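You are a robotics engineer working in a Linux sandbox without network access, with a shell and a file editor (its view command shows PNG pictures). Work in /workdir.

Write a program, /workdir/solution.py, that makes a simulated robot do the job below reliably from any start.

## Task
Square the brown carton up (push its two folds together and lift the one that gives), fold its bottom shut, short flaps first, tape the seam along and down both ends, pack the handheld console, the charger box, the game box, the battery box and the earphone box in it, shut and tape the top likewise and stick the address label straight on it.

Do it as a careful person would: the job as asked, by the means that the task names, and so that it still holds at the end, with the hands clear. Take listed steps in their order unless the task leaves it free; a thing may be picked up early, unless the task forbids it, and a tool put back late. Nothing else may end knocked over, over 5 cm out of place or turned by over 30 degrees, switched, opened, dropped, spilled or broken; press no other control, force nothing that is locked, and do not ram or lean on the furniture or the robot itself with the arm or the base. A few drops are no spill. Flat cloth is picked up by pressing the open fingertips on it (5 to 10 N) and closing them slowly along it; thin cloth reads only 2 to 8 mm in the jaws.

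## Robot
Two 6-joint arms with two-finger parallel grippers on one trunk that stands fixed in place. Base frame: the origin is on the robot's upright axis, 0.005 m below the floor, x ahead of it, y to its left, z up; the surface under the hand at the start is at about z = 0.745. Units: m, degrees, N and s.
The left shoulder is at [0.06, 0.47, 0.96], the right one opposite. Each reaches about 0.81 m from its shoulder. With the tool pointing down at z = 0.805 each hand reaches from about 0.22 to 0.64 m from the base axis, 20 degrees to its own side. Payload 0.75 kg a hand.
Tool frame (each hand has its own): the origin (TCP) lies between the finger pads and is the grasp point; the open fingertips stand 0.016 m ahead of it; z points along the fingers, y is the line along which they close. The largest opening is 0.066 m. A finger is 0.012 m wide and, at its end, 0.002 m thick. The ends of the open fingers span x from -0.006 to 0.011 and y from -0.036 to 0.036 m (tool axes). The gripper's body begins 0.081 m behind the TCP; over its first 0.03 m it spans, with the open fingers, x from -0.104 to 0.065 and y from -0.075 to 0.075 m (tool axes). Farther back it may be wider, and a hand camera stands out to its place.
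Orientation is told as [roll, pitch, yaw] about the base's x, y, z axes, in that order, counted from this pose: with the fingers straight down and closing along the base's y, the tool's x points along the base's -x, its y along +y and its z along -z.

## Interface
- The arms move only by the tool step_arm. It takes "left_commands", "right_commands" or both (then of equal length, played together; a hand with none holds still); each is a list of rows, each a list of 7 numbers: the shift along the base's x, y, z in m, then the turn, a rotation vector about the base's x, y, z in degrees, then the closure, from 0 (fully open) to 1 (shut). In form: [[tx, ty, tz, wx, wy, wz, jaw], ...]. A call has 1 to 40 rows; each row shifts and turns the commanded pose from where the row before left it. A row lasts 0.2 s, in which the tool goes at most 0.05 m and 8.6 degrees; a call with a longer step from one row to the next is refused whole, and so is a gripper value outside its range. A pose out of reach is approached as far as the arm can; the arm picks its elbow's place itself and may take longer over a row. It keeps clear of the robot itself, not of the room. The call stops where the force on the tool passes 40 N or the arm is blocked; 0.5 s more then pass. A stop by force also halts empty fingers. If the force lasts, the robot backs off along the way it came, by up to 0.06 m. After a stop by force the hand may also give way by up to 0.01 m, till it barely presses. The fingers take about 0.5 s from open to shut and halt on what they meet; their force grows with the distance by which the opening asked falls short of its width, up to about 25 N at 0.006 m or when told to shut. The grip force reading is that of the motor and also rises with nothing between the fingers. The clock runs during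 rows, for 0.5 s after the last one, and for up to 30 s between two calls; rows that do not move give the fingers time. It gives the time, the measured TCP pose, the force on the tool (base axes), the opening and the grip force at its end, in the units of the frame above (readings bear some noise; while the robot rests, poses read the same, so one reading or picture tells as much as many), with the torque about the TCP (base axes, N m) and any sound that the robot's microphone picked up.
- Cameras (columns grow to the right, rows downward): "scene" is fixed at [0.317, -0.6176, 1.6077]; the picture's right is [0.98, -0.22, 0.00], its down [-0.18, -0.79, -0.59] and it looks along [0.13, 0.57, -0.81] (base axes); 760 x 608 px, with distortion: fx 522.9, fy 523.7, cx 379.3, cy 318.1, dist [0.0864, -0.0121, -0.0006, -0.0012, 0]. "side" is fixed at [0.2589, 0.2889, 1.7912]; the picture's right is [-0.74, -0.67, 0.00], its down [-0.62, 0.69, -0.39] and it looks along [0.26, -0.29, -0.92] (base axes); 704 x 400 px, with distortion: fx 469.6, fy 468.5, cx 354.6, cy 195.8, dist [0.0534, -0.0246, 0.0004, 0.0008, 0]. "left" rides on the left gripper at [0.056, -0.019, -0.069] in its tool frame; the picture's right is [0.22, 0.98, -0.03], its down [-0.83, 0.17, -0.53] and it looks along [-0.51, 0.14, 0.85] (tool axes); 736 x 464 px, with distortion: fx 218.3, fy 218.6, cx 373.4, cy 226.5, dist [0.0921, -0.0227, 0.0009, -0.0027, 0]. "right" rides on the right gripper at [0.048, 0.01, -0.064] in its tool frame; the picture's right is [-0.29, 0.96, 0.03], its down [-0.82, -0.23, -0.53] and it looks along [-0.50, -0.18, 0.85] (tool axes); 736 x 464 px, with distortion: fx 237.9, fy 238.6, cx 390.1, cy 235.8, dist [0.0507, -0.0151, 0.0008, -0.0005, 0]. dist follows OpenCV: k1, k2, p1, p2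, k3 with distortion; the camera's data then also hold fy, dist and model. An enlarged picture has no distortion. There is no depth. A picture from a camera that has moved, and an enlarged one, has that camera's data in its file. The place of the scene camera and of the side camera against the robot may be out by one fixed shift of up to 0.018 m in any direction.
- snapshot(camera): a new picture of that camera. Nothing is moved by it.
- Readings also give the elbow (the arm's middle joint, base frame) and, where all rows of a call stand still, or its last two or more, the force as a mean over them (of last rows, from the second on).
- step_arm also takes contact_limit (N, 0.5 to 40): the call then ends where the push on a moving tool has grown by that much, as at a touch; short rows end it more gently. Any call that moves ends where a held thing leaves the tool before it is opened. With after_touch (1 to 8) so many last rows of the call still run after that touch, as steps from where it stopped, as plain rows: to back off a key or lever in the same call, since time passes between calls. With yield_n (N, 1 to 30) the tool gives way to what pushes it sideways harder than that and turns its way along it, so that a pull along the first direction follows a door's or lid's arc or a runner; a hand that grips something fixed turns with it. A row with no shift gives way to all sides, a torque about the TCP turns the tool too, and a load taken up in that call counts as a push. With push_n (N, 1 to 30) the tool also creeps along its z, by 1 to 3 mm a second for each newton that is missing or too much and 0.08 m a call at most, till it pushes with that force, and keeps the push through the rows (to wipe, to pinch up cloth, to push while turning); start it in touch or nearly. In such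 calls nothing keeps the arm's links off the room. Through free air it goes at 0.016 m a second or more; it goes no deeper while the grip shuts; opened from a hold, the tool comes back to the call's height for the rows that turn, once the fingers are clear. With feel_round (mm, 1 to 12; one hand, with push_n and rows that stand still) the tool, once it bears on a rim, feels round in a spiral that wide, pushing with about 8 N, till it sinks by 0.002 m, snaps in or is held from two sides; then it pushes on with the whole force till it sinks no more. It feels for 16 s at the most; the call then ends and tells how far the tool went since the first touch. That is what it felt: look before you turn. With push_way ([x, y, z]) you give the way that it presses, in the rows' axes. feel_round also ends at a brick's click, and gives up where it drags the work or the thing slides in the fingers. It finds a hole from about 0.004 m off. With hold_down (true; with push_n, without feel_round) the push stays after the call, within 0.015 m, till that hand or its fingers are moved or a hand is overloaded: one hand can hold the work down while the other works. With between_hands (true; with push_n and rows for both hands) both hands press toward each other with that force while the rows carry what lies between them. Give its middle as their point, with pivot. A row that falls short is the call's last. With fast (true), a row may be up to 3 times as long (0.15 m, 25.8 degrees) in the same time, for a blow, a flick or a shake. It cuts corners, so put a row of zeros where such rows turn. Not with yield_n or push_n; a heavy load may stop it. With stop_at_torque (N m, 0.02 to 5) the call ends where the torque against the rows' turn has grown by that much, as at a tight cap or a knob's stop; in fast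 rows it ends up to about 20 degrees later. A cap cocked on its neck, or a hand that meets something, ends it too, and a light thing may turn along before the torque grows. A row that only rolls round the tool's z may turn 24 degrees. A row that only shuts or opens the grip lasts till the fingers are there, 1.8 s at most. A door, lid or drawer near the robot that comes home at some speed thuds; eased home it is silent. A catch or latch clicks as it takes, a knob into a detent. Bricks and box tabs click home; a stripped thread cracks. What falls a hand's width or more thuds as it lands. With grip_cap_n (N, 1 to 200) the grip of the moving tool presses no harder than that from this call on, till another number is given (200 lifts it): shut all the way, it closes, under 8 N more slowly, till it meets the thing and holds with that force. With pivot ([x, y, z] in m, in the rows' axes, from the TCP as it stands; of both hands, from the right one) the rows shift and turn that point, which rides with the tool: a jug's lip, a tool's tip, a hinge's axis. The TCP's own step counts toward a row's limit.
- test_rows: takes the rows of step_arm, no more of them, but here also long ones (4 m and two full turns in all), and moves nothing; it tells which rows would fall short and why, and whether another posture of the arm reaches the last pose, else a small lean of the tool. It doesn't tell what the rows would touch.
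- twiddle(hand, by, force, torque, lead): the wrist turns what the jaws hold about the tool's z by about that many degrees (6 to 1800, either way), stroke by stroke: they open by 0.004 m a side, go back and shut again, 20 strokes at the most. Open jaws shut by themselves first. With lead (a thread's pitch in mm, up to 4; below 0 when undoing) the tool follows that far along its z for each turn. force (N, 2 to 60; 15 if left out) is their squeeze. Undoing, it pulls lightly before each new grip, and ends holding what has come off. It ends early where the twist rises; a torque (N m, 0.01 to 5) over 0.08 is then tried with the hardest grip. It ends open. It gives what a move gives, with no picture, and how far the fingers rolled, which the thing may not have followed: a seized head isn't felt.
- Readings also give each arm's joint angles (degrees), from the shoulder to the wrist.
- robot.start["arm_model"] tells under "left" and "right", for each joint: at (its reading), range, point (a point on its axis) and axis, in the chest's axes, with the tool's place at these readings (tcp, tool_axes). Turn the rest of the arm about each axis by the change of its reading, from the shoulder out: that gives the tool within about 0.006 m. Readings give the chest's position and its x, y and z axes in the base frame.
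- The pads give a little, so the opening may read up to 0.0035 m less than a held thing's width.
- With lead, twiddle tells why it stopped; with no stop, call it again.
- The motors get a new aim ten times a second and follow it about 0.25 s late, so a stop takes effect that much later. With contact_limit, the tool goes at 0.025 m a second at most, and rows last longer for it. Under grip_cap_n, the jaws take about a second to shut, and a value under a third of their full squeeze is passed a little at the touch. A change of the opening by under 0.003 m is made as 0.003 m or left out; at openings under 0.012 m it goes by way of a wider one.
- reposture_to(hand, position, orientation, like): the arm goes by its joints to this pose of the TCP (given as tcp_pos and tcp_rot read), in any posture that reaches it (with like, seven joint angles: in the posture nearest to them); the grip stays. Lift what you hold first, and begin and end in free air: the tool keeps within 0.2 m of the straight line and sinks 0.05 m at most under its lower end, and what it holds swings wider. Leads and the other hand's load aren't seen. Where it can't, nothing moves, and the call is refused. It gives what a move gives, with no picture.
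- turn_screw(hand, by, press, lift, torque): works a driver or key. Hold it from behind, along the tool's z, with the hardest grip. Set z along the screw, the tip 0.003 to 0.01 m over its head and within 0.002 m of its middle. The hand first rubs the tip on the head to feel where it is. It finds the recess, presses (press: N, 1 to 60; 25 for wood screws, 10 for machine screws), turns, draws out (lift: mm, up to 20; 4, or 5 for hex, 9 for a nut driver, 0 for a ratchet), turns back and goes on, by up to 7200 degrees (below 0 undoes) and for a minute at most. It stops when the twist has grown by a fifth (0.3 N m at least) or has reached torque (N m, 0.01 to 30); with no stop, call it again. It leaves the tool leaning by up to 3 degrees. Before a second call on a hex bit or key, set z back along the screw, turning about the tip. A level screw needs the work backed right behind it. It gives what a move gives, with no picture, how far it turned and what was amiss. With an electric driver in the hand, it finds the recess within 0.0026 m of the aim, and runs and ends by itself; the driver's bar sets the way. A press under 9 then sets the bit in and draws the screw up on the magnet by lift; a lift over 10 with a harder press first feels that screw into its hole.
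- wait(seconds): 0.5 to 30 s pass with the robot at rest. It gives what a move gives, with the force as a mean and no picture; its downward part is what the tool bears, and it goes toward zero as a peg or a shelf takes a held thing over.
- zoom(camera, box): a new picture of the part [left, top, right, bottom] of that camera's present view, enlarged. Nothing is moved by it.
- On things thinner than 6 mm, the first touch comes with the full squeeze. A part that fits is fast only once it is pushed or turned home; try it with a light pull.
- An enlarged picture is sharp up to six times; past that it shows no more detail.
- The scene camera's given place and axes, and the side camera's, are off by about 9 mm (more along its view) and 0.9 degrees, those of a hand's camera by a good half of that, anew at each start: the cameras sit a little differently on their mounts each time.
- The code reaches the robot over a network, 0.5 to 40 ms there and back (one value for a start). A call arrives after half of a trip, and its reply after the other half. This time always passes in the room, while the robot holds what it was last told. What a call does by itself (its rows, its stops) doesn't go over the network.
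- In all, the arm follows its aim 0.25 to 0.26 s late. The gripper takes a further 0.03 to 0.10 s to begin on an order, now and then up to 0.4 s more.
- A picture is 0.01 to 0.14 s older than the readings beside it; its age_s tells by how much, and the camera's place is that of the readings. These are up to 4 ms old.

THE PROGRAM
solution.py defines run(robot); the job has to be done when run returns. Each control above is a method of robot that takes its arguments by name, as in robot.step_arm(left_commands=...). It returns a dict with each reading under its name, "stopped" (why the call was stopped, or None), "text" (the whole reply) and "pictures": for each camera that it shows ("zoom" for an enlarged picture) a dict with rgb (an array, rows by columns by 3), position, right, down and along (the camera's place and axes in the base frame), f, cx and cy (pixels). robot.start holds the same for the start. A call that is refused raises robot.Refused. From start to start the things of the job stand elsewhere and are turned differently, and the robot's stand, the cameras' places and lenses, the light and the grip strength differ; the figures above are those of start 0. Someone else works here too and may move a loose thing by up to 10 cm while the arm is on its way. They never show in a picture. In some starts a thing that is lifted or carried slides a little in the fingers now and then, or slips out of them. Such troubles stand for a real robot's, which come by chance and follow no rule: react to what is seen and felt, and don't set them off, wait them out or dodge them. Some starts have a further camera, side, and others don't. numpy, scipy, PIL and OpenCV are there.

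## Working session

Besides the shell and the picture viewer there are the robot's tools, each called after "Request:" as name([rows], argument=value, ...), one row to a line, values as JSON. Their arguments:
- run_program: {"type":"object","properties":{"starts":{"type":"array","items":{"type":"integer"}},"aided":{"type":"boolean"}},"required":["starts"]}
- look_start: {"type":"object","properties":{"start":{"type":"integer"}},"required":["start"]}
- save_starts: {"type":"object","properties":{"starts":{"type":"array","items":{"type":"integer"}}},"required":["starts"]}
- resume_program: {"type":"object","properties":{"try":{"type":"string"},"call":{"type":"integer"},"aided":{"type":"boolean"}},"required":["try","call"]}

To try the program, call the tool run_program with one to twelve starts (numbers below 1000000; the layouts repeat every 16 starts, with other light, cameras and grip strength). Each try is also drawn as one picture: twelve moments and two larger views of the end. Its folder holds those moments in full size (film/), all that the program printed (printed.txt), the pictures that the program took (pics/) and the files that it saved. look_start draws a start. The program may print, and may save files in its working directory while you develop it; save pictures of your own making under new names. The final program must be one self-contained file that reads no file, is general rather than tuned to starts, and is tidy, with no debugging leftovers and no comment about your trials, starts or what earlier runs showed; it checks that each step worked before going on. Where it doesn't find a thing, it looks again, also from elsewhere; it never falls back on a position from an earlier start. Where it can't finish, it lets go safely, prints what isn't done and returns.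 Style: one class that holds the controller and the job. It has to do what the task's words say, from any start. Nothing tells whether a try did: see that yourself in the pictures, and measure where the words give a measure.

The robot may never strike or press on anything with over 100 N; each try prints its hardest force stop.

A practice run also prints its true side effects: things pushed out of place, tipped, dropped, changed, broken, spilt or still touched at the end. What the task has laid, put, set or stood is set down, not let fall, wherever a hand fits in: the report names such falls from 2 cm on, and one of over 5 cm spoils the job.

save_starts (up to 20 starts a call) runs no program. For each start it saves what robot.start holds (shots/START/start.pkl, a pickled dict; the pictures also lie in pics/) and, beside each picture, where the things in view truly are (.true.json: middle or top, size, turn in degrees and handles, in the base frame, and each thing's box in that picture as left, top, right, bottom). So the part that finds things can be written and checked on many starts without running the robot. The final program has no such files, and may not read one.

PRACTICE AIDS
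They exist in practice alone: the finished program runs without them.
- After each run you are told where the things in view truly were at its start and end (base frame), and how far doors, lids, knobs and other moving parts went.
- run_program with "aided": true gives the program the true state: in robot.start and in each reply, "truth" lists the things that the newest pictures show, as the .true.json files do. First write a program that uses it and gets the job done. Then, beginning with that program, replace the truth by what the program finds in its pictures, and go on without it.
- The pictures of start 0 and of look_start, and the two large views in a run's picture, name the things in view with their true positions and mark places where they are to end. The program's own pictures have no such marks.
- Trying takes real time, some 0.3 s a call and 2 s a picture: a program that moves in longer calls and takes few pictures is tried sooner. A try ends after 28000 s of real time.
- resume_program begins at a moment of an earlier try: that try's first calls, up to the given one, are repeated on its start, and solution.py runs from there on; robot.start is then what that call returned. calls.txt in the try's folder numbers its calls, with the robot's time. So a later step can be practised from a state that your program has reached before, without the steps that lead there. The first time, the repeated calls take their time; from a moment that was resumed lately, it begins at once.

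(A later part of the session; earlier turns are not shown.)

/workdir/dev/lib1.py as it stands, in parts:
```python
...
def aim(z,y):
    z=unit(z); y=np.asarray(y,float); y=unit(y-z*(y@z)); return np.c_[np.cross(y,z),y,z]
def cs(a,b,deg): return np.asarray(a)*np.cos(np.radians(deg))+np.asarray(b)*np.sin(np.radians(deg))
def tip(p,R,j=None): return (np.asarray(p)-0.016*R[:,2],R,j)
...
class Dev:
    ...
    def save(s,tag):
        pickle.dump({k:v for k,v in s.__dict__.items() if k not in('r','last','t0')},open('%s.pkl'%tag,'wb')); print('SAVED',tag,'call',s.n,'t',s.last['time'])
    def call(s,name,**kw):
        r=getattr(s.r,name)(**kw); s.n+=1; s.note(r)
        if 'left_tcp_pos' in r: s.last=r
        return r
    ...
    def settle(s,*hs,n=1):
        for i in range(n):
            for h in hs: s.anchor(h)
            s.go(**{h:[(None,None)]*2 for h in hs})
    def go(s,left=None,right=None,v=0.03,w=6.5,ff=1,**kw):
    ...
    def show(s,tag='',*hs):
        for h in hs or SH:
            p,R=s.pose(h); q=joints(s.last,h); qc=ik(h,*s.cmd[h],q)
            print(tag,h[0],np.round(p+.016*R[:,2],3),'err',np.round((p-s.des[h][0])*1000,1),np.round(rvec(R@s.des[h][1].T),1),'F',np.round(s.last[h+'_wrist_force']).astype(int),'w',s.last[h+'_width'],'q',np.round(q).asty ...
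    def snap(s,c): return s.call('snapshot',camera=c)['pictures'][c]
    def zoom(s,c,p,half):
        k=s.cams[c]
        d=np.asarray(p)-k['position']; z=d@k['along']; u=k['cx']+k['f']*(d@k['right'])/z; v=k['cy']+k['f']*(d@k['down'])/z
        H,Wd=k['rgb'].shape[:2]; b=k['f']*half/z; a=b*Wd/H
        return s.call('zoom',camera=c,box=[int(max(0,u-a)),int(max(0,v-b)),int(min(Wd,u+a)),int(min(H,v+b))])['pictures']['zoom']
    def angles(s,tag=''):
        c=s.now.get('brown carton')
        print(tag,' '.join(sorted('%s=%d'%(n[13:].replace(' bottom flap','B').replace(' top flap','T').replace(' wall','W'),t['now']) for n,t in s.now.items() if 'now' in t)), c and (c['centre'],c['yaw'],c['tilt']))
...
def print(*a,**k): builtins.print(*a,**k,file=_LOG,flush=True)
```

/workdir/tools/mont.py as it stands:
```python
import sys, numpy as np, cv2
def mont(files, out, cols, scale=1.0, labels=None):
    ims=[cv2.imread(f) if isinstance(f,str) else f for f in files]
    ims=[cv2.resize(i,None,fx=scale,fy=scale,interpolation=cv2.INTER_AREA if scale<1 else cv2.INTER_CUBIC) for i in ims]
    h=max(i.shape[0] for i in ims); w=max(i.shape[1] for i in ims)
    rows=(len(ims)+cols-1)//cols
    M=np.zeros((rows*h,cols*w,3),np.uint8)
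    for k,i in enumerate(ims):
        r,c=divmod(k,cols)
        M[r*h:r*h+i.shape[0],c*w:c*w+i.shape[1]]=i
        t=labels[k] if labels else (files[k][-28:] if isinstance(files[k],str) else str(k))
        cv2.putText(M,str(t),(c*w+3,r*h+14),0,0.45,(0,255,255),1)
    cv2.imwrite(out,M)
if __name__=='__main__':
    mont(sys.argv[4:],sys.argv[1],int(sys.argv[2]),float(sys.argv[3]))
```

```bash
cd /workdir; cat > tools/last.sh <<'EOF'
#!/bin/bash
# usage: last.sh cols scale [pattern]  -> prints log, montage of pics in tmp/m.png
cd /workdir; R=${RUN:-$(ls -dt runs/* | head -1)}; echo $R; cat $R/log.txt
python3 tools/mont.py tmp/m.png $1 $2 $(ls $R/pics/*.png | grep -v /000_ | grep -E "${3:-.}")
EOF
chmod +x tools/last.sh; tools/last.sh 4 0.55
```

```text
runs/005_start9
above l [0.442 0.208 0.821] err [-1.2  0.1  0.5] [-0.3 -0.1  0.2] F [-6  4  2] w 0.066 q [-28  26  99 -18  48  72] dq [ 0.  -1.2  0.9 -0.2 -0.2 -0.2]
above r [ 0.45  -0.187  0.818] err [ 0.1  2.2 -2.1] [ 0.6  0.1 -0.3] F [1 1 3] w 0.066 q [ 36  34  84   1  62 -55] dq [ 0.2 -0.6 -0.6  0.4 -0.2  0.3]
settled l [0.443 0.208 0.819] err [ 0.7 -0.4 -1. ] [-0.1 -0.  -0.3] F [-7  3  1] w 0.066 q [-28  27  98 -18  49  72] dq [ 0.  -0.9  0.7 -0.6 -0.6  0.6]
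settled r [ 0.449 -0.19   0.818] err [-0.6 -1.1 -2.2] [-0.2  0.4  0.3] F [ 4  3 -2] w 0.066 q [ 36  34  84   0  62 -56] dq [-0.   1.5 -0.5  0.9 -0.4 -0.3]
low l [0.445 0.207 0.76 ] err [ 1.9 -1.4  0.4] [-0.2 -0.1 -0.5] F [2 0 4] w 0.066 q [-28  34  99 -20  41  76] dq [ 0.  -1.  -0.6 -0.4  0.1  0.5]
low r [ 0.456 -0.178  0.783] err [ 5.5 10.2 22.5] [ 1.5 -2.   1.2] F [-6  3 23] w 0.0645 q [ 36  38  85   0  55 -56] dq [ 0.7 -2.8 -1.5  0.9  0.5 -0.5]
down l [0.445 0.207 0.743] err [ 2.5 -0.5  7.8] [-0.2 -0.2 -0.2] F [-12   8  18] w 0.064 q [-28  36  99 -21  39  77] dq [ 0.1 -2.   0.   0.   0.9 -0.1]
down r [ 0.457 -0.159  0.768] err [ 6.  28.8 32.6] [ 3.4 -3.6  4.1] F [-6 13 22] w 0.066 q [ 38  40  85   1  51 -58] dq [ 2.1 -3.6 -2.2  1.7 -0.5 -2.6]
SAVED a call 7 t 6.6
in l [0.451 0.202 0.743] err [7.5 9.  8. ] [ 0.2 -0.1  1.6] F [-13  16  15] w 0.0643 q [-29  37  97 -20  39  74] dq [ 1.5 -2.1  0.6  0.2  0.4 -0.6]
in r [ 0.456 -0.154  0.761] err [ 5.7 22.5 26.1] [ 3.  -3.2  3.7] F [-7  7 18] w 0.066 q [ 38  41  83   1  51 -57] dq [ 1.3 -3.  -0.9  1.5 -1.4 -3. ]
 backT=0 backW=178 leftT=0 leftW=2 rightB=0 rightT=0 rightW=2 ([0.445, 0.083, 0.742], -89.0, 0)
a0 l [0.451 0.202 0.743] err [7.8 8.6 8. ] [ 0.2 -0.1  1.5] F [-14  17  19] w 0.0643 q [-29  37  97 -20  39  74] dq [ 1.4 -2.   0.5  0.2  0.4 -0.6]
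a0 r [ 0.455 -0.151  0.753] err [ 4.9 10.3 16.3] [ 1.6 -2.1  2.2] F [-3  2 10] w 0.066 q [ 39  43  81   0  53 -54] dq [ 0.5 -2.2 -0.2  0.6 -1.2 -1.9]
 backT=0 backW=178 leftT=0 leftW=2 rightB=0 rightT=0 rightW=2 ([0.445, 0.083, 0.744], -89.0, 1)
a5 l [0.45  0.191 0.744] err [ 6.5 -2.2  8.7] [-0.6 -1.1 -0.3] F [ 4 -3  1] w 0.066 q [-29  37  98 -24  38  78] dq [ 0.1  0.  -0.7 -0.2  0.2  0.4]
a5 r [ 0.453 -0.154  0.758] err [ 3.7  8.4 10.5] [ 1.2 -1.6  2.1] F [ 9 11  2] w 0.066 q [ 39  43  81   0  54 -54] dq [ 0.6  0.4 -1.2  0.7 -1.2 -1.5]
 backT=0 backW=178 leftT=0 leftW=2 rightB=0 rightT=0 rightW=2 ([0.445, 0.079, 0.742], -89.0, 0)
a10 l [0.45  0.191 0.743] err [ 6.3 -1.9  8.3] [-0.2 -1.  -0.3] F [ 4 -1  5] w 0.0655 q [-29  37  98 -26  37  81] dq [-0.1  0.1 -0.8  0.5  0.2 -0.4]
a10 r [ 0.454 -0.162  0.766] err [3.9 1.6 8. ] [ 0.6 -1.2  1.5] F [8 7 2] w 0.066 q [ 38  42  82   0  56 -54] dq [ 0.   0.4 -0.6  0.6 -1.  -1.2]
 backW=178 leftB=0 leftT=0 leftW=2 rightB=0 rightT=0 rightW=2 ([0.445, 0.078, 0.742], -89.0, 0)
a20 l [0.449 0.191 0.743] err [6.  0.3 8.3] [-0.4 -1.  -0.1] F [6 0 4] w 0.0655 q [-27  37 100 -34  36  88] dq [ 0.2 -0.2 -0.3 -0.2  0.   0.4]
a20 r [ 0.449 -0.167  0.775] err [-0.3 -4.5 -3.8] [-0.4  0.3  0.5] F [ 1 -1 -4] w 0.066 q [ 38  41  81   0  59 -53] dq [-0.5  1.5  0.8  0.7 -0.9 -1. ]
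 backW=178 leftB=0 leftT=0 leftW=2 rightB=0 rightT=0 rightW=2 ([0.445, 0.078, 0.742], -89.0, 0)
a30 l [0.45  0.192 0.743] err [6.9 3.6 8.1] [-0.5 -1.1  0.5] F [ 2  6 17] w 0.066 q [-26  37 102 -40  35  95] dq [ 0.6 -2.2  0.1 -0.5 -0.2  0.6]
a30 r [ 0.45  -0.161  0.795] err [ 0.7 -4.  -4.6] [-0.4  0.4  0.5] F [ 0 -1 -5] w 0.066 q [ 38  39  79   0  62 -53] dq [-0.5  1.7  0.5  0.6 -0.7 -1.1]
 backW=178 leftB=0 leftT=0 leftW=2 rightB=0 rightT=0 rightW=2 ([0.445, 0.078, 0.742], -89.0, 0)
a45 l [0.45  0.192 0.743] err [6.5 7.6 8.3] [ 0.  -1.  -0.4] F [-4 12 17] w 0.066 q [-24  38 103 -49  36 106] dq [ 1.1 -2.3 -0.   0.6  0.2  0.7]
a45 r [ 0.449 -0.142  0.826] err [-0.2 -3.8 -3.4] [-0.5  0.4  0.5] F [ 1  0 -4] w 0.066 q [ 40  39  74   0  68 -51] dq [-0.4  1.4  0.7  0.5 -0.7 -0.8]
 backW=178 leftB=0 leftT=0 leftW=2 rightB=0 rightT=0 rightW=2 ([0.445, 0.077, 0.742], -90.0, 0)
a60 l [0.451 0.184 0.743] err [7.7 5.7 8.2] [-0.6 -0.7  0.1] F [ 0  4 12] w 0.066 q [-23  39 103 -60  38 116] dq [ 1.1 -2.  -0.3 -0.4  0.4  0.9]
a60 r [ 0.449 -0.117  0.854] err [ 0.1 -2.3  0.9] [-0.1 -0.2  0.5] F [-8 -7 -1] w 0.066 q [ 42  40  67   0  74 -49] dq [-0.2 -1.1  0.9  0.5 -0.9 -0.7]
 backT=0 backW=178 frontT=0 leftB=0 leftT=0 leftW=2 rightT=0 rightW=2 ([0.447, 0.071, 0.742], -90.0, 0)
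a75 l [0.452 0.175 0.743] err [7.8 3.9 8.3] [-0.4 -0.8  0.5] F [ 1  7 13] w 0.066 q [-22  40 104 -69  39 124] dq [ 0.7 -2.  -0.3 -0.2 -0.   0.2]
a75 r [ 0.448 -0.089  0.869] err [-0.5 -2.4  1.7] [-0.1 -0.2  0.5] F [-9 -9 -2] w 0.066 q [ 45  43  57   0  80 -47] dq [-0.2 -1.3  1.1  0.4 -0.9 -0.6]
 backT=0 backW=178 frontB=0 frontT=0 leftB=0 leftT=0 leftW=2 rightW=2 ([0.448, 0.062, 0.742], -90.0, 0)
a90 l [0.451 0.174 0.743] err [ 7.6 10.9  8.2] [ 0.2 -0.7  0.2] F [-2 18 18] w 0.066 q [-20  42 104 -75  42 131] dq [ 1.4 -2.2  0.1  1.2  0.2 -0.1]
a90 r [ 0.448 -0.06   0.874] err [ 1.  -2.8  2. ] [ 0.  -0.1  0.4] F [-10 -12  -2] w 0.066 q [ 47  49  45   0  86 -45] dq [-0.4 -1.3  1.1  0.6 -1.  -0.7]
 backT=0 backW=178 frontB=0 frontT=0 leftB=0 leftT=0 leftW=2 rightW=2 ([0.448, 0.062, 0.742], -90.0, 0)
SAVED b call 20 t 20.3
 backT=0 backW=178 frontB=0 frontT=0 leftB=0 leftT=0 leftW=2 rightW=2 ([0.448, 0.062, 0.742], -90.0, 0)
 backW=178 frontB=0 frontT=0 leftB=0 leftT=0 leftW=2 rightW=2 ([0.448, 0.061, 0.742], -90.0, 0)
 backW=178 frontB=0 frontT=0 leftB=0 leftT=0 leftW=2 rightW=2 ([0.448, 0.061, 0.742], -90.0, 0)
```

View /workdir/tmp/m.png

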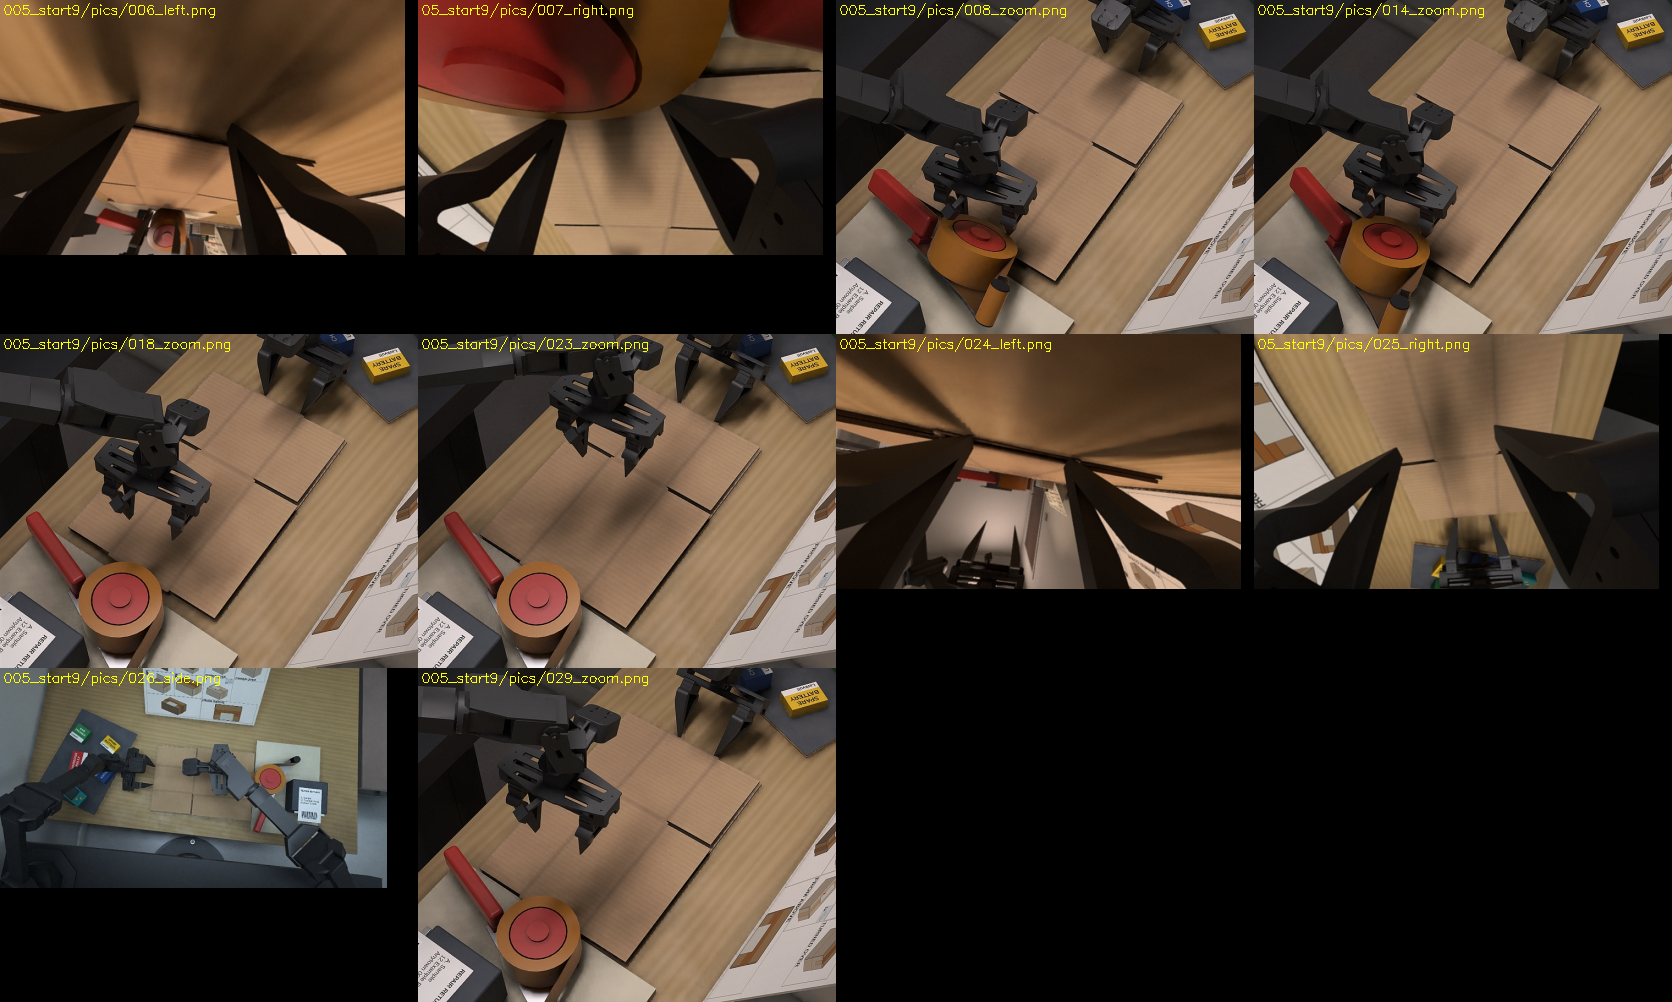

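```bash
cd /workdir; cat > dev/e3.py <<'EOF'
def frame(d):
    c=d.T['brown carton']; a=np.radians(c['yaw']); u=np.array([np.cos(a),np.sin(a),0]); f=np.cross(Z,u)  # u: to the right, f: away
    C=np.array(c['centre']); C[2]=d.z0
    return C,u,f
def run(robot):
    d=Dev(robot); d.z0=d.T['brown carton']['foot_top_z'][0]
    C,u,f=frame(d); RL=aim(cs(-Z,u,10),f); RR=aim(cs(-Z,-u,10),-f)
    d.go(left=tip(C-0.05*u+0.05*Z,RL),right=tip(C+0.19*u+0.05*Z,RR)); d.settle('left','right')
    d.go(left=tip(C-0.05*u+0.008*Z,RL),right=tip(C+0.19*u+0.008*Z,RR),v=.015); d.show('press')
    d.go(left=tip(C-0.10*u+0.008*Z,RL),right=tip(C+0.14*u+0.008*Z,RR),v=.01); d.angles('drag')
    d.go(left=tip(C-0.10*u+0.04*Z,RL),right=tip(C+0.14*u+0.04*Z,RR),v=.02)
    C,u,f=frame(d); Lf=C-0.11*u; H=C+0.11*u; Rf=C+0.26*u
    d.go(left=tip(Lf-0.015*u+.03*Z,RL),right=tip(Rf+0.015*u+.03*Z,RR),v=0.02); d.settle('left','right')
    d.go(left=tip(Lf-0.015*u,RL),right=tip(Rf+0.015*u,RR),v=0.01); d.show('down')
    d.save('a')
    d.go(left=tip(Lf-.005*u,RL),right=tip(Rf,RR),v=0.005); d.show('in'); d.angles()
    for ang in (0,5,10,20,30,45,60,75,90):
        RL=aim(cs(-Z,u,10+ang/2.6),f); sh=u*.07*(1-np.cos(np.radians(ang)))
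        d.go(left=tip(Lf-.005*u+sh+.002*Z,RL),right=tip(H+sh+(0.135+min(ang,30)/2000)*cs(u,Z,ang)-min(ang,30)/3000*Z,RR),v=0.007); d.angles('a%d'%ang)
        if ang in (10,45,90): d.zoom('scene',H,0.25); d.show()
    d.save('b')
    d.snap('left'); d.snap('right')
    d.go(right=(d.des['right'][0]+0.1*u+0.03*Z,None),v=0.01); d.angles()
    d.zoom('scene',H,0.25); d.angles()
EOF
cat dev/lib1.py dev/e3.py > solution.py
```

```text
(no output)
```

Request:
run_program(starts=[9], aided=true)

```text
start 9: the program ran to its end; ended at 29 s after 25 calls; force stops 2, the hardest at 42 N; side effects: pk charger is still touched; picture: runs/006_start9/film.png
truly, at the start (base frame, m): brown carton middle [0.445, 0.083, 0.742], turned -89.0 degrees; handheld console middle [0.365, 0.463, 0.758], turned -125.0 degrees; brown carton inside top [0.4, 0.082, 0.819], turned -89.0 degrees; charger box middle [0.446, 0.345, 0.766], turned 147.0 degrees; game box middle [0.476, 0.452, 0.758], turned -5.0 degrees; battery box middle [0.55, 0.344, 0.759], turned -125.0 degrees; earphone box middle [0.582, 0.459, 0.762], turned -120.0 degrees; address label middle [0.39, -0.376, 0.823], turned -91.0 degrees; brown carton back bottom flap middle [0.359, -0.069, 0.751], turned to 0.0 degrees (shut 90.0, open 0.0); brown carton right bottom flap middle [0.363, -0.104, 0.744], turned to -0.0 degrees (shut 90.0, open 0.0); brown carton back wall middle [0.448, -0.067, 0.751], turned to 178.0 degrees (shut 90.0, open 0.0); brown carton front bottom flap middle [0.356, 0.081, 0.742], turned to 0.0 degrees (shut 90.0, open 0.0); brown carton right wall middle [0.448, -0.102, 0.744], turned to 2.0 degrees (shut 90.0, open 0.0); brown carton left bottom flap middle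 [0.359, 0.116, 0.748], turned to 0.0 degrees (shut 90.0, open 0.0); brown carton left wall middle [0.444, 0.118, 0.748], turned to 2.0 degrees (shut 90.0, open 0.0); brown carton back top flap middle [0.536, -0.065, 0.751], turned to 0.0 degrees (shut 90.0, open 0.0)
truly, at the end (base frame, m): brown carton middle [0.482, 0.111, 0.742], turned -88.0 degrees; handheld console middle [0.365, 0.463, 0.757], turned -125.0 degrees; brown carton inside top [0.438, 0.109, 0.819], turned -88.0 degrees; charger box middle [0.447, 0.345, 0.767], turned 147.0 degrees; game box middle [0.476, 0.452, 0.757], turned -5.0 degrees; battery box middle [0.551, 0.344, 0.758], turned -125.0 degrees; earphone box middle [0.582, 0.459, 0.762], turned -120.0 degrees; address label middle [0.39, -0.376, 0.823], turned -91.0 degrees; brown carton left wall middle [0.481, 0.146, 0.748], turned to 2.0 degrees (shut 90.0, open 0.0); brown carton left top flap middle [0.566, 0.15, 0.749], turned to -1.0 degrees (shut 90.0, open 0.0); brown carton left bottom flap middle [0.396, 0.143, 0.749], turned to -0.6 degrees (shut 90.0, open 0.0); brown carton front top flap middle [0.571, 0.115, 0.742], turned to 0.5 degrees (shut 90.0, open 0.0); brown carton front bottom flap middle [0.394, 0.108, 0.742], turned to 0.8 degrees (shut 90.0, open 0.0); black job board middle [0.489, 0.424, 0.744], turned -110.0 degrees; red tape gun middle [0.45, -0.258, 0.777], turned -1.0 degrees; cream job board middle [0.456, -0.319, 0.744], turned -91.0 degrees
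truly, parts that move: brown carton back bottom flap turns from 90 (shut) to 0 (open) degrees: 0 at the start, 0 to 0 on the way, 0 at the end; brown carton right bottom flap turns from 90 (shut) to 0 (open) degrees: -0 at the start, -0 to -0 on the way, -0 at the end; brown carton back wall turns from 90 (shut) to 0 (open) degrees: 178 at the start, 178 to 178 on the way, 178 at the end; brown carton front bottom flap turns from 90 (shut) to 0 (open) degrees: 0 at the start, 0 to 0.8 on the way, 0.8 at the end; brown carton right wall turns from 90 (shut) to 0 (open) degrees: 2 at the start, 2 to 2 on the way, 2 at the end; brown carton left bottom flap turns from 90 (shut) to 0 (open) degrees: 0 at the start, -1.1 to 0 on the way, -0.6 at the end; brown carton left wall turns from 90 (shut) to 0 (open) degrees: 2 at the start, 2 to 2 on the way, 2 at the end; brown carton back top flap turns from 90 (shut) to 0 (open) degrees: 0 at the start, 0 to 0 on the way, 0 at the end
```

```bash
cd /workdir; tools/last.sh 3 0.55
```

```text
runs/006_start9
press l [0.447 0.132 0.753] err [ 2.7 -0.5  5. ] [-0.2 -0.1  0. ] F [-5  5 12] w 0.0653 q [-38  42  84 -11  48  58] dq [-0.  -2.   0.2  0.1  0.1 -0.1]
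press r [ 0.451 -0.107  0.756] err [ 2.4 -0.1  7.9] [ 0.2  0.  -0.1] F [-1 -3 18] w 0.066 q [ 40  45  77  10  52 -57] dq [-0.1 -1.4 -0.8  0.5  0.7 -0.4]
drag backT=0 backW=178 leftB=0 leftT=0 leftW=2 rightB=0 rightT=0 rightW=2 ([0.448, 0.13, 0.742], -88.0, 0)
down l [0.448 0.257 0.743] err [1.2 0.9 2.7] [-0.2 -0.  -0.1] F [-1  0  6] w 0.0658 q [-24  35 102 -14  40  76] dq [ 0.  -1.1 -0.1 -0.5  0.1  0.7]
down r [ 0.453 -0.146  0.745] err [-0.7 -2.3  4.8] [ 0.  -0.5  0.3] F [-4 -4  8] w 0.066 q [ 36  43  85  11  47 -62] dq [-0.1 -1.   0.   0.3  0.2 -0.6]
SAVED a call 8 t 12.0
in l [0.448 0.246 0.743] err [1.2 0.4 3. ] [-0.1 -0.2  0.2] F [-7  4  1] w 0.066 q [-26  35 101 -14  40  74] dq [ 0.2 -1.1  0.7 -0.5 -0.4  0.6]
in r [ 0.456 -0.132  0.745] err [ 2.2 -3.3  4.9] [ 0.  -0.4  0.1] F [-7 -7  3] w 0.066 q [ 37  44  81  10  49 -60] dq [-0.6 -0.7  0.1  0.6  0.2 -1.2]
 backW=178 leftB=0 leftT=0 leftW=2 rightB=0 rightT=0 rightW=2 ([0.447, 0.134, 0.742], -89.0, 0)
a0 backW=178 leftB=0 leftT=0 leftW=2 rightB=0 rightT=0 rightW=2 ([0.446, 0.138, 0.742], -87.0, 0)
a5 backW=178 leftB=0 leftT=0 leftW=2 rightB=0 rightT=0 rightW=2 ([0.447, 0.139, 0.742], -88.0, 0)
a10 backW=178 leftB=0 leftT=0 leftW=2 rightB=0 rightT=0 rightW=2 ([0.447, 0.138, 0.745], -88.0, 2)
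 l [0.451 0.251 0.744] err [3.5 6.  1.7] [ 0.5 -0.1  0.5] F [ 8  0 -4] w 0.066 q [-24  35 102 -19  39  80] dq [ 0.4  1.  -0.3  0.6  0.1 -0.4]
 r [ 0.457 -0.126  0.757] err [ 3.8 -8.3 -4.1] [-0.6  0.3 -1. ] F [ 8  4 -6] w 0.066 q [ 38  44  79  10  52 -58] dq [-0.7  2.2 -0.7  0.5 -0.  -0.5]
a20 backW=178 leftB=0 leftT=0 leftW=2 rightB=0 rightT=0 rightW=2 ([0.447, 0.136, 0.752], -88.0, 5)
a30 backW=178 leftB=0 leftT=0 leftW=2 rightB=0 rightT=0 rightW=2 ([0.449, 0.133, 0.759], -88.0, 9)
a45 backW=178 frontT=0 leftB=0 leftT=0 leftW=2 rightB=0 rightT=0 rightW=2 ([0.453, 0.13, 0.769], -88.0, 14)
 l [0.455 0.242 0.744] err [ 7.  15.9  1.8] [ 0.7 -0.2  2.2] F [-1 13  6] w 0.0655 q [-19  35 106 -44  37 104] dq [ 1.6 -1.3  0.3  0.7 -0.8 -0.6]
 r [ 0.463 -0.123  0.834] err [ 10.1 -16.9  -1.7] [-1.1 -0.2 -2. ] F [  0 -12  -2] w 0.066 q [ 38  38  74   8  63 -54] dq [-1.9  1.4  0.8 -0.3 -0.1  0.1]
a60 backW=178 frontT=0 leftB=0 leftT=0 leftW=2 rightB=0 rightT=0 rightW=2 ([0.459, 0.128, 0.778], -87.0, 18)
  !! ['stopped in row 4 (left hand): the force on the tool passed its limit at 42 N (the readings are from after the stop); the commanded pose is now the measured one']
a75 backW=178 frontT=0 leftB=-1 leftT=0 leftW=2 rightB=0 rightT=0 rightW=2 ([0.464, 0.127, 0.781], -87.0, 20)
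  !! ['stopped in row 10 (left hand): the force on the tool passed its limit at 40 N (the readings are from after the stop); the commanded pose is now the measured one']
a90 backW=178 frontT=0 leftB=-1 leftT=0 leftW=2 rightB=0 rightT=0 rightW=2 ([0.481, 0.129, 0.797], -87.0, 26)
 l [0.48  0.232 0.753] err [0. 0. 0.] [0. 0. 0.] F [-2  2  7] w 0.066 q [-14  38 105 -67  40 118] dq [-0.1 -1.4 -0.3 -0.1 -0.  -0. ]
 r [ 0.493 -0.108  0.911] err [0. 0. 0.] [0. 0. 0.] F [4 2 2] w 0.066 q [ 39  39  57   3  76 -53] dq [ 0.  -1.7 -0.5 -0.  -0.1  0. ]
SAVED b call 21 t 26.1
 frontB=0 frontT=0 leftB=0 leftT=-1 leftW=2 ([0.482, 0.111, 0.742], -88.0, 0)
 frontB=0 frontT=0 leftB=0 leftT=-1 leftW=2 ([0.482, 0.111, 0.742], -88.0, 0)
```

View /workdir/tmp/m.png

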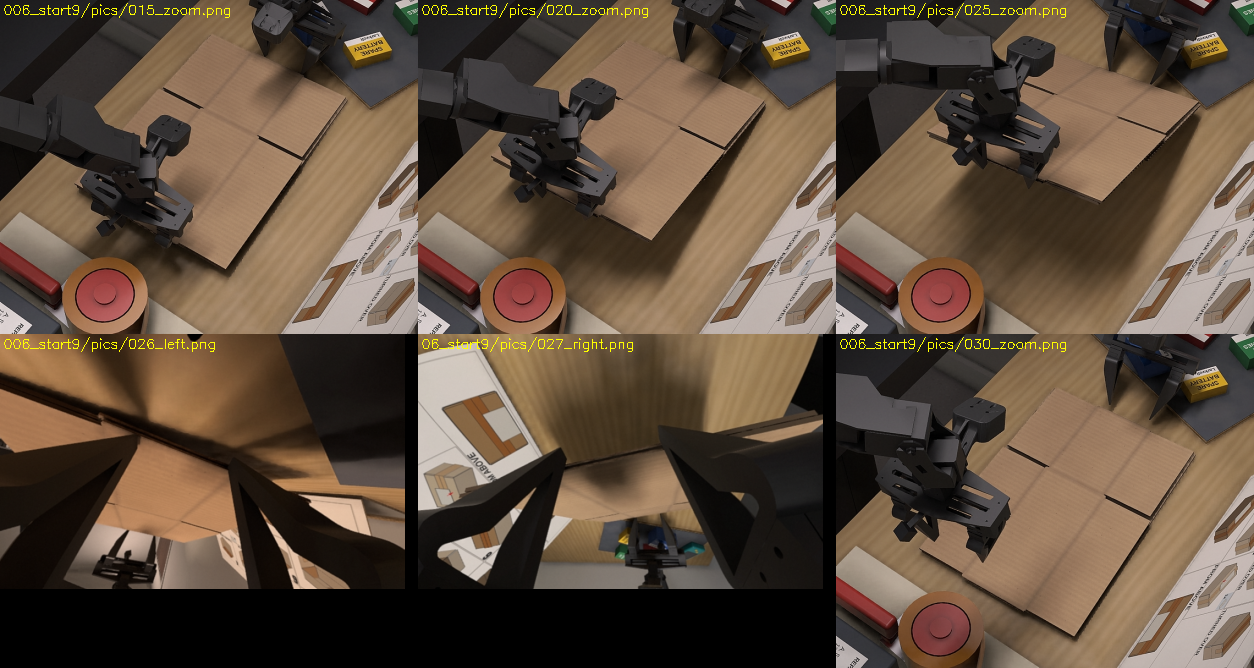

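```bash
cd /workdir; cat >> dev/lib1.py <<'EOF'
def frame(d):
    c=d.T['brown carton']; a=np.radians(c['yaw']); u=np.array([np.cos(a),np.sin(a),0]); f=np.cross(Z,u)  # u: to the right, f: away
    C=np.array(c['centre']); C[2]=d.z0
    return C,u,f
def wall(d):
    for n in ('left','right','back'):
        t=d.now.get('brown carton %s wall'%n)
        if t: return 180-t['now'] if n=='back' else t['now']
EOF
cat > dev/e4.py <<'EOF'
def run(robot):
    d=Dev(robot,'006_start9/a')
    for tl,tr,hl,hr in ((0,0,0,0),(10,-12,0,0),(10,15,0,.011),(-10,10,0,0)):
        C,u,f=frame(d); Lf=C-0.11*u; H=C+0.11*u; Rf=C+0.26*u
        RL=aim(cs(-Z,u,tl),f); RR=aim(cs(-Z,-u,tr),-f)
        d.go(left=tip(Lf-0.015*u+.02*Z,RL),right=tip(Rf+0.015*u+.02*Z,RR),v=0.02); d.settle('left','right')
        L=Lf-0.007*u+(hl+.002)*Z; R=Rf+0.007*u+(hr+.003)*Z
        d.go(left=tip(L-.006*u,RL),right=tip(R+.006*u,RR),v=0.01); d.show('down')
        if tl==0: d.call('zoom',camera='left',box=[200,100,520,300]); d.call('zoom',camera='right',box=[200,100,520,300])
        for s in (.01,.02,.03,.04):
            ok=d.go(left=tip(L+s*u,RL),right=tip(R-s*u,RR),v=0.005); print(tl,tr,s,wall(d),d.T['brown carton']['tilt'],d.last['left_wrist_force'],d.last['right_wrist_force'])
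            if wall(d)>3 or not ok: break
        d.show()
        if wall(d)>3:
            d.save('a'); d.zoom('scene',H,0.25); return
        d.go(left=tip(L-.006*u,RL),right=tip(R+.006*u,RR),v=0.01)
EOF
cat dev/lib1.py dev/e4.py > solution.py
```

```text
(no output)
```

Request:
resume_program(try="006_start9", call=8, aided=true)

```text
start 9: the program ran to its end; ended at 48 s after 34 calls; force stops 2, the hardest at 40 N; side effects: pk gun is still touched; picture: runs/007_start9/film.png
truly, at the start (base frame, m): brown carton middle [0.445, 0.083, 0.742], turned -89.0 degrees; handheld console middle [0.365, 0.463, 0.758], turned -125.0 degrees; brown carton inside top [0.4, 0.082, 0.819], turned -89.0 degrees; charger box middle [0.446, 0.345, 0.766], turned 147.0 degrees; game box middle [0.476, 0.452, 0.758], turned -5.0 degrees; battery box middle [0.55, 0.344, 0.759], turned -125.0 degrees; earphone box middle [0.582, 0.459, 0.762], turned -120.0 degrees; address label middle [0.39, -0.376, 0.823], turned -91.0 degrees; brown carton back bottom flap middle [0.359, -0.069, 0.751], turned to 0.0 degrees (shut 90.0, open 0.0); brown carton right bottom flap middle [0.363, -0.104, 0.744], turned to -0.0 degrees (shut 90.0, open 0.0); brown carton back wall middle [0.448, -0.067, 0.751], turned to 178.0 degrees (shut 90.0, open 0.0); brown carton front bottom flap middle [0.356, 0.081, 0.742], turned to 0.0 degrees (shut 90.0, open 0.0); brown carton right wall middle [0.448, -0.102, 0.744], turned to 2.0 degrees (shut 90.0, open 0.0); brown carton left bottom flap middle [0.359, 0.116, 0.748], turned to 0.0 degrees (shut 90.0, open 0.0); brown carton left wall middle [0.444, 0.118, 0.748], turned to 2.0 degrees (shut 90.0, open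 0.0); brown carton back top flap middle [0.536, -0.065, 0.751], turned to 0.0 degrees (shut 90.0, open 0.0)
truly, at the end (base frame, m): brown carton middle [0.485, 0.105, 0.742], turned -92.0 degrees; handheld console middle [0.365, 0.463, 0.758], turned -125.0 degrees; brown carton inside top [0.441, 0.107, 0.819], turned -92.0 degrees; charger box middle [0.446, 0.345, 0.766], turned 147.0 degrees; game box middle [0.476, 0.452, 0.758], turned -5.0 degrees; battery box middle [0.55, 0.344, 0.759], turned -125.0 degrees; earphone box middle [0.582, 0.459, 0.762], turned -120.0 degrees; address label middle [0.39, -0.376, 0.823], turned -91.0 degrees; brown carton left wall middle [0.487, 0.141, 0.748], turned to 2.0 degrees (shut 90.0, open 0.0); red tape gun middle [0.45, -0.258, 0.777], turned -1.0 degrees; brown carton right wall middle [0.478, -0.08, 0.744], turned to 2.0 degrees (shut 90.0, open 0.0); brown carton left top flap middle [0.571, 0.137, 0.748], turned to 0.0 degrees (shut 90.0, open 0.0); brown carton left bottom flap middle [0.402, 0.144, 0.748], turned to 0.0 degrees (shut 90.0, open 0.0); brown carton back wall middle [0.479, -0.044, 0.751], turned to 178.0 degrees (shut 90.0, open 0.0); brown carton right top flap middle [0.563, -0.083, 0.744], turned to 0.0 degrees (shut 90.0, open 0.0); brown carton front top flap middle [0.574, 0.102, 0.742], turned to 0.1 degrees (shut 90.0, open 0.0)
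truly, parts that move: brown carton back bottom flap turns from 90 (shut) to 0 (open) degrees: 0 at the start, 0 to 0 on the way, 0 at the end; brown carton right bottom flap turns from 90 (shut) to 0 (open) degrees: -0 at the start, -0 to -0 on the way, 0 at the end; brown carton back wall turns from 90 (shut) to 0 (open) degrees: 178 at the start, 178 to 178 on the way, 178 at the end; brown carton front bottom flap turns from 90 (shut) to 0 (open) degrees: 0 at the start, 0 to 0 on the way, 0 at the end; brown carton right wall turns from 90 (shut) to 0 (open) degrees: 2 at the start, 2 to 2 on the way, 2 at the end; brown carton left bottom flap turns from 90 (shut) to 0 (open) degrees: 0 at the start, 0 to 0 on the way, 0 at the end; brown carton left wall turns from 90 (shut) to 0 (open) degrees: 2 at the start, 2 to 2 on the way, 2 at the end; brown carton back top flap turns from 90 (shut) to 0 (open) degrees: 0 at the start, 0 to 0 on the way, 0 at the end
```

```bash
cd /workdir; tools/last.sh 3 0.8
```

```text
runs/007_start9
down l [0.447 0.255 0.744] err [0.1 1.  2.1] [ 0.3 -0.2 -0.2] F [-7  4  3] w 0.066 q [-29  36  97   0  46  60] dq [ 0.3 -1.2  0.9 -0.3 -0.2  0.5]
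down r [ 0.454 -0.141  0.743] err [0.  0.8 0.2] [-0.6 -0.  -0.1] F [-7 -7  2] w 0.066 q [ 40  47  75   0  58 -51] dq [-0.4 -0.8  0.2  0.6  0.2 -0.6]
0 0 0.01 2.0 0 [-8.6, 10.9, 4.4] [-10.0, -14.5, 5.5]
0 0 0.02 2.0 0 [-10.7, 19.1, 8.2] [-10.9, -21.3, 6.9]
0 0 0.03 2.0 0 [-12.5, 25.0, 10.9] [-10.8, -28.3, 9.8]
  !! ['stopped in row 2 (right hand): the force on the tool passed its limit at 40 N (the readings are from after the stop); the commanded pose is now the measured one']
0 0 0.04 2.0 0 [-1.3, 2.4, -0.1] [0.5, 1.0, 1.6]
 l [0.461 0.247 0.744] err [0. 0. 0.] [0. 0. 0.] F [-1  2  0] w 0.066 q [-30  40  91   3  52  54] dq [ 0.1 -1.5 -0.4  0.1 -0.   0. ]
 r [ 0.472 -0.129  0.741] err [0. 0. 0.] [0. 0. 0.] F [0 1 2] w 0.066 q [ 41  53  63  -3  66 -47] dq [ 0.  -1.7 -0.5  0.   0.  -0. ]
down l [0.458 0.261 0.743] err [1.3 1.3 1.2] [-0.2  0.2  0.4] F [-7  4  2] w 0.066 q [-23  35 100 -14  41  75] dq [ 0.5 -2.2 -0.1 -0.2  0.5  0. ]
down r [ 0.47  -0.136  0.745] err [-0.5  0.2  2.4] [-0.2  0.1 -0.3] F [-9 -8  3] w 0.066 q [ 43  56  57  -9  75 -46] dq [-0.2 -3.   0.4  0.2  0.2 -0.3]
10 -12 0.01 2.0 0 [-8.4, 9.3, 4.1] [-10.7, -15.2, 3.8]
10 -12 0.02 2.0 0 [-9.4, 17.2, 8.0] [-12.8, -23.7, 7.6]
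10 -12 0.03 2.0 0 [-11.6, 24.5, 12.7] [-14.3, -31.4, 7.5]
  !! ['stopped in row 2 (right hand): the force on the tool passed its limit at 40 N (the readings are from after the stop); the commanded pose is now the measured one']
10 -12 0.04 2.0 0 [-1.0, 1.3, 3.3] [10.7, 9.5, 3.5]
 l [0.472 0.251 0.744] err [0. 0. 0.] [0. 0. 0.] F [-1  1  3] w 0.0658 q [-25  38  95 -10  44  68] dq [-0.  -1.4 -0.5 -0.  -0.   0. ]
 r [ 0.488 -0.126  0.744] err [0. 0. 0.] [0. 0. 0.] F [11 10  4] w 0.066 q [ 43  66  38 -12  87 -46] dq [-0.  -1.8 -0.5 -0.   0.   0. ]
down l [0.485 0.261 0.743] err [0.9 0.  0.7] [-0.2  0.1 -0.2] F [-6  4  4] w 0.066 q [-22  39  93 -13  45  78] dq [ 0.  -2.4  0.5 -0.5 -0.3  0.3]
down r [ 0.478 -0.133  0.758] err [0.5 1.5 4.2] [ 0.3 -0.8  0.3] F [-7 -5  3] w 0.066 q [ 34  44  80  16  48 -66] dq [ 0.1 -3.2  0.8  0.2 -0.3  0.4]
10 15 0.01 2.0 0 [-8.0, 3.9, 2.0] [-7.5, -6.6, 2.1]
10 15 0.02 2.0 0 [-8.6, 6.7, 3.1] [-8.4, -7.3, 3.5]
10 15 0.03 2.0 0 [-9.1, 7.9, 2.9] [-8.0, -6.9, 3.9]
10 15 0.04 2.0 0 [-7.7, 7.3, 3.6] [-7.9, -8.4, 2.9]
 l [0.486 0.22  0.743] err [2.5 4.6 1.3] [ 0.4  0.1 -0. ] F [-8  7  4] w 0.066 q [-27  42  87 -12  48  72] dq [ 0.4 -2.4  0.5  0.2 -0.5  0.3]
 r [ 0.482 -0.09   0.759] err [ 3.5 -1.3  5.2] [ 0.2 -0.6 -0.2] F [-8 -8  3] w 0.066 q [ 38  49  70  14  52 -59] dq [-0.3 -3.   0.5  0.3 -0.4  0.2]
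down l [0.49  0.226 0.741] err [ 1.   0.6 -0.7] [0.5 0.2 0. ] F [-11   6   5] w 0.0655 q [-34  48  75  10  63  54] dq [ 0.1 -2.5  0.2 -0.1  0.1  0.2]
down r [ 0.47  -0.17   0.749] err [1.3 0.6 5.8] [ 0.4 -0.6 -0.1] F [-6 -4  3] w 0.066 q [ 33  42  86  11  47 -62] dq [-0.  -3.6  1.1  0.5 -0.2  0.2]
-10 10 0.01 2.0 0 [-9.7, 11.5, 5.2] [-9.8, -11.0, 4.5]
-10 10 0.02 2.0 0 [-10.6, 17.3, 7.2] [-10.3, -16.4, 6.4]
-10 10 0.03 2.0 0 [-11.5, 23.1, 8.4] [-12.2, -22.2, 7.9]
-10 10 0.04 2.0 0 [-11.4, 29.9, 9.0] [-13.6, -29.4, 11.0]
 l [0.504 0.217 0.741] err [17.1 37.  -1. ] [ 2.9 -0.2  3.5] F [-11  30   9] w 0.0655 q [-34  52  66  11  69  50] dq [ 3.6 -2.5  1.2  2.5  0.4 -0.8]
 r [ 0.487 -0.156  0.748] err [ 15.8 -31.2   4.6] [-1.8  0.  -2.8] F [-14 -29  11] w 0.0655 q [ 34  46  77   8  52 -55] dq [-3.2 -3.8  1.9 -1.3  0.4  0.6]
```

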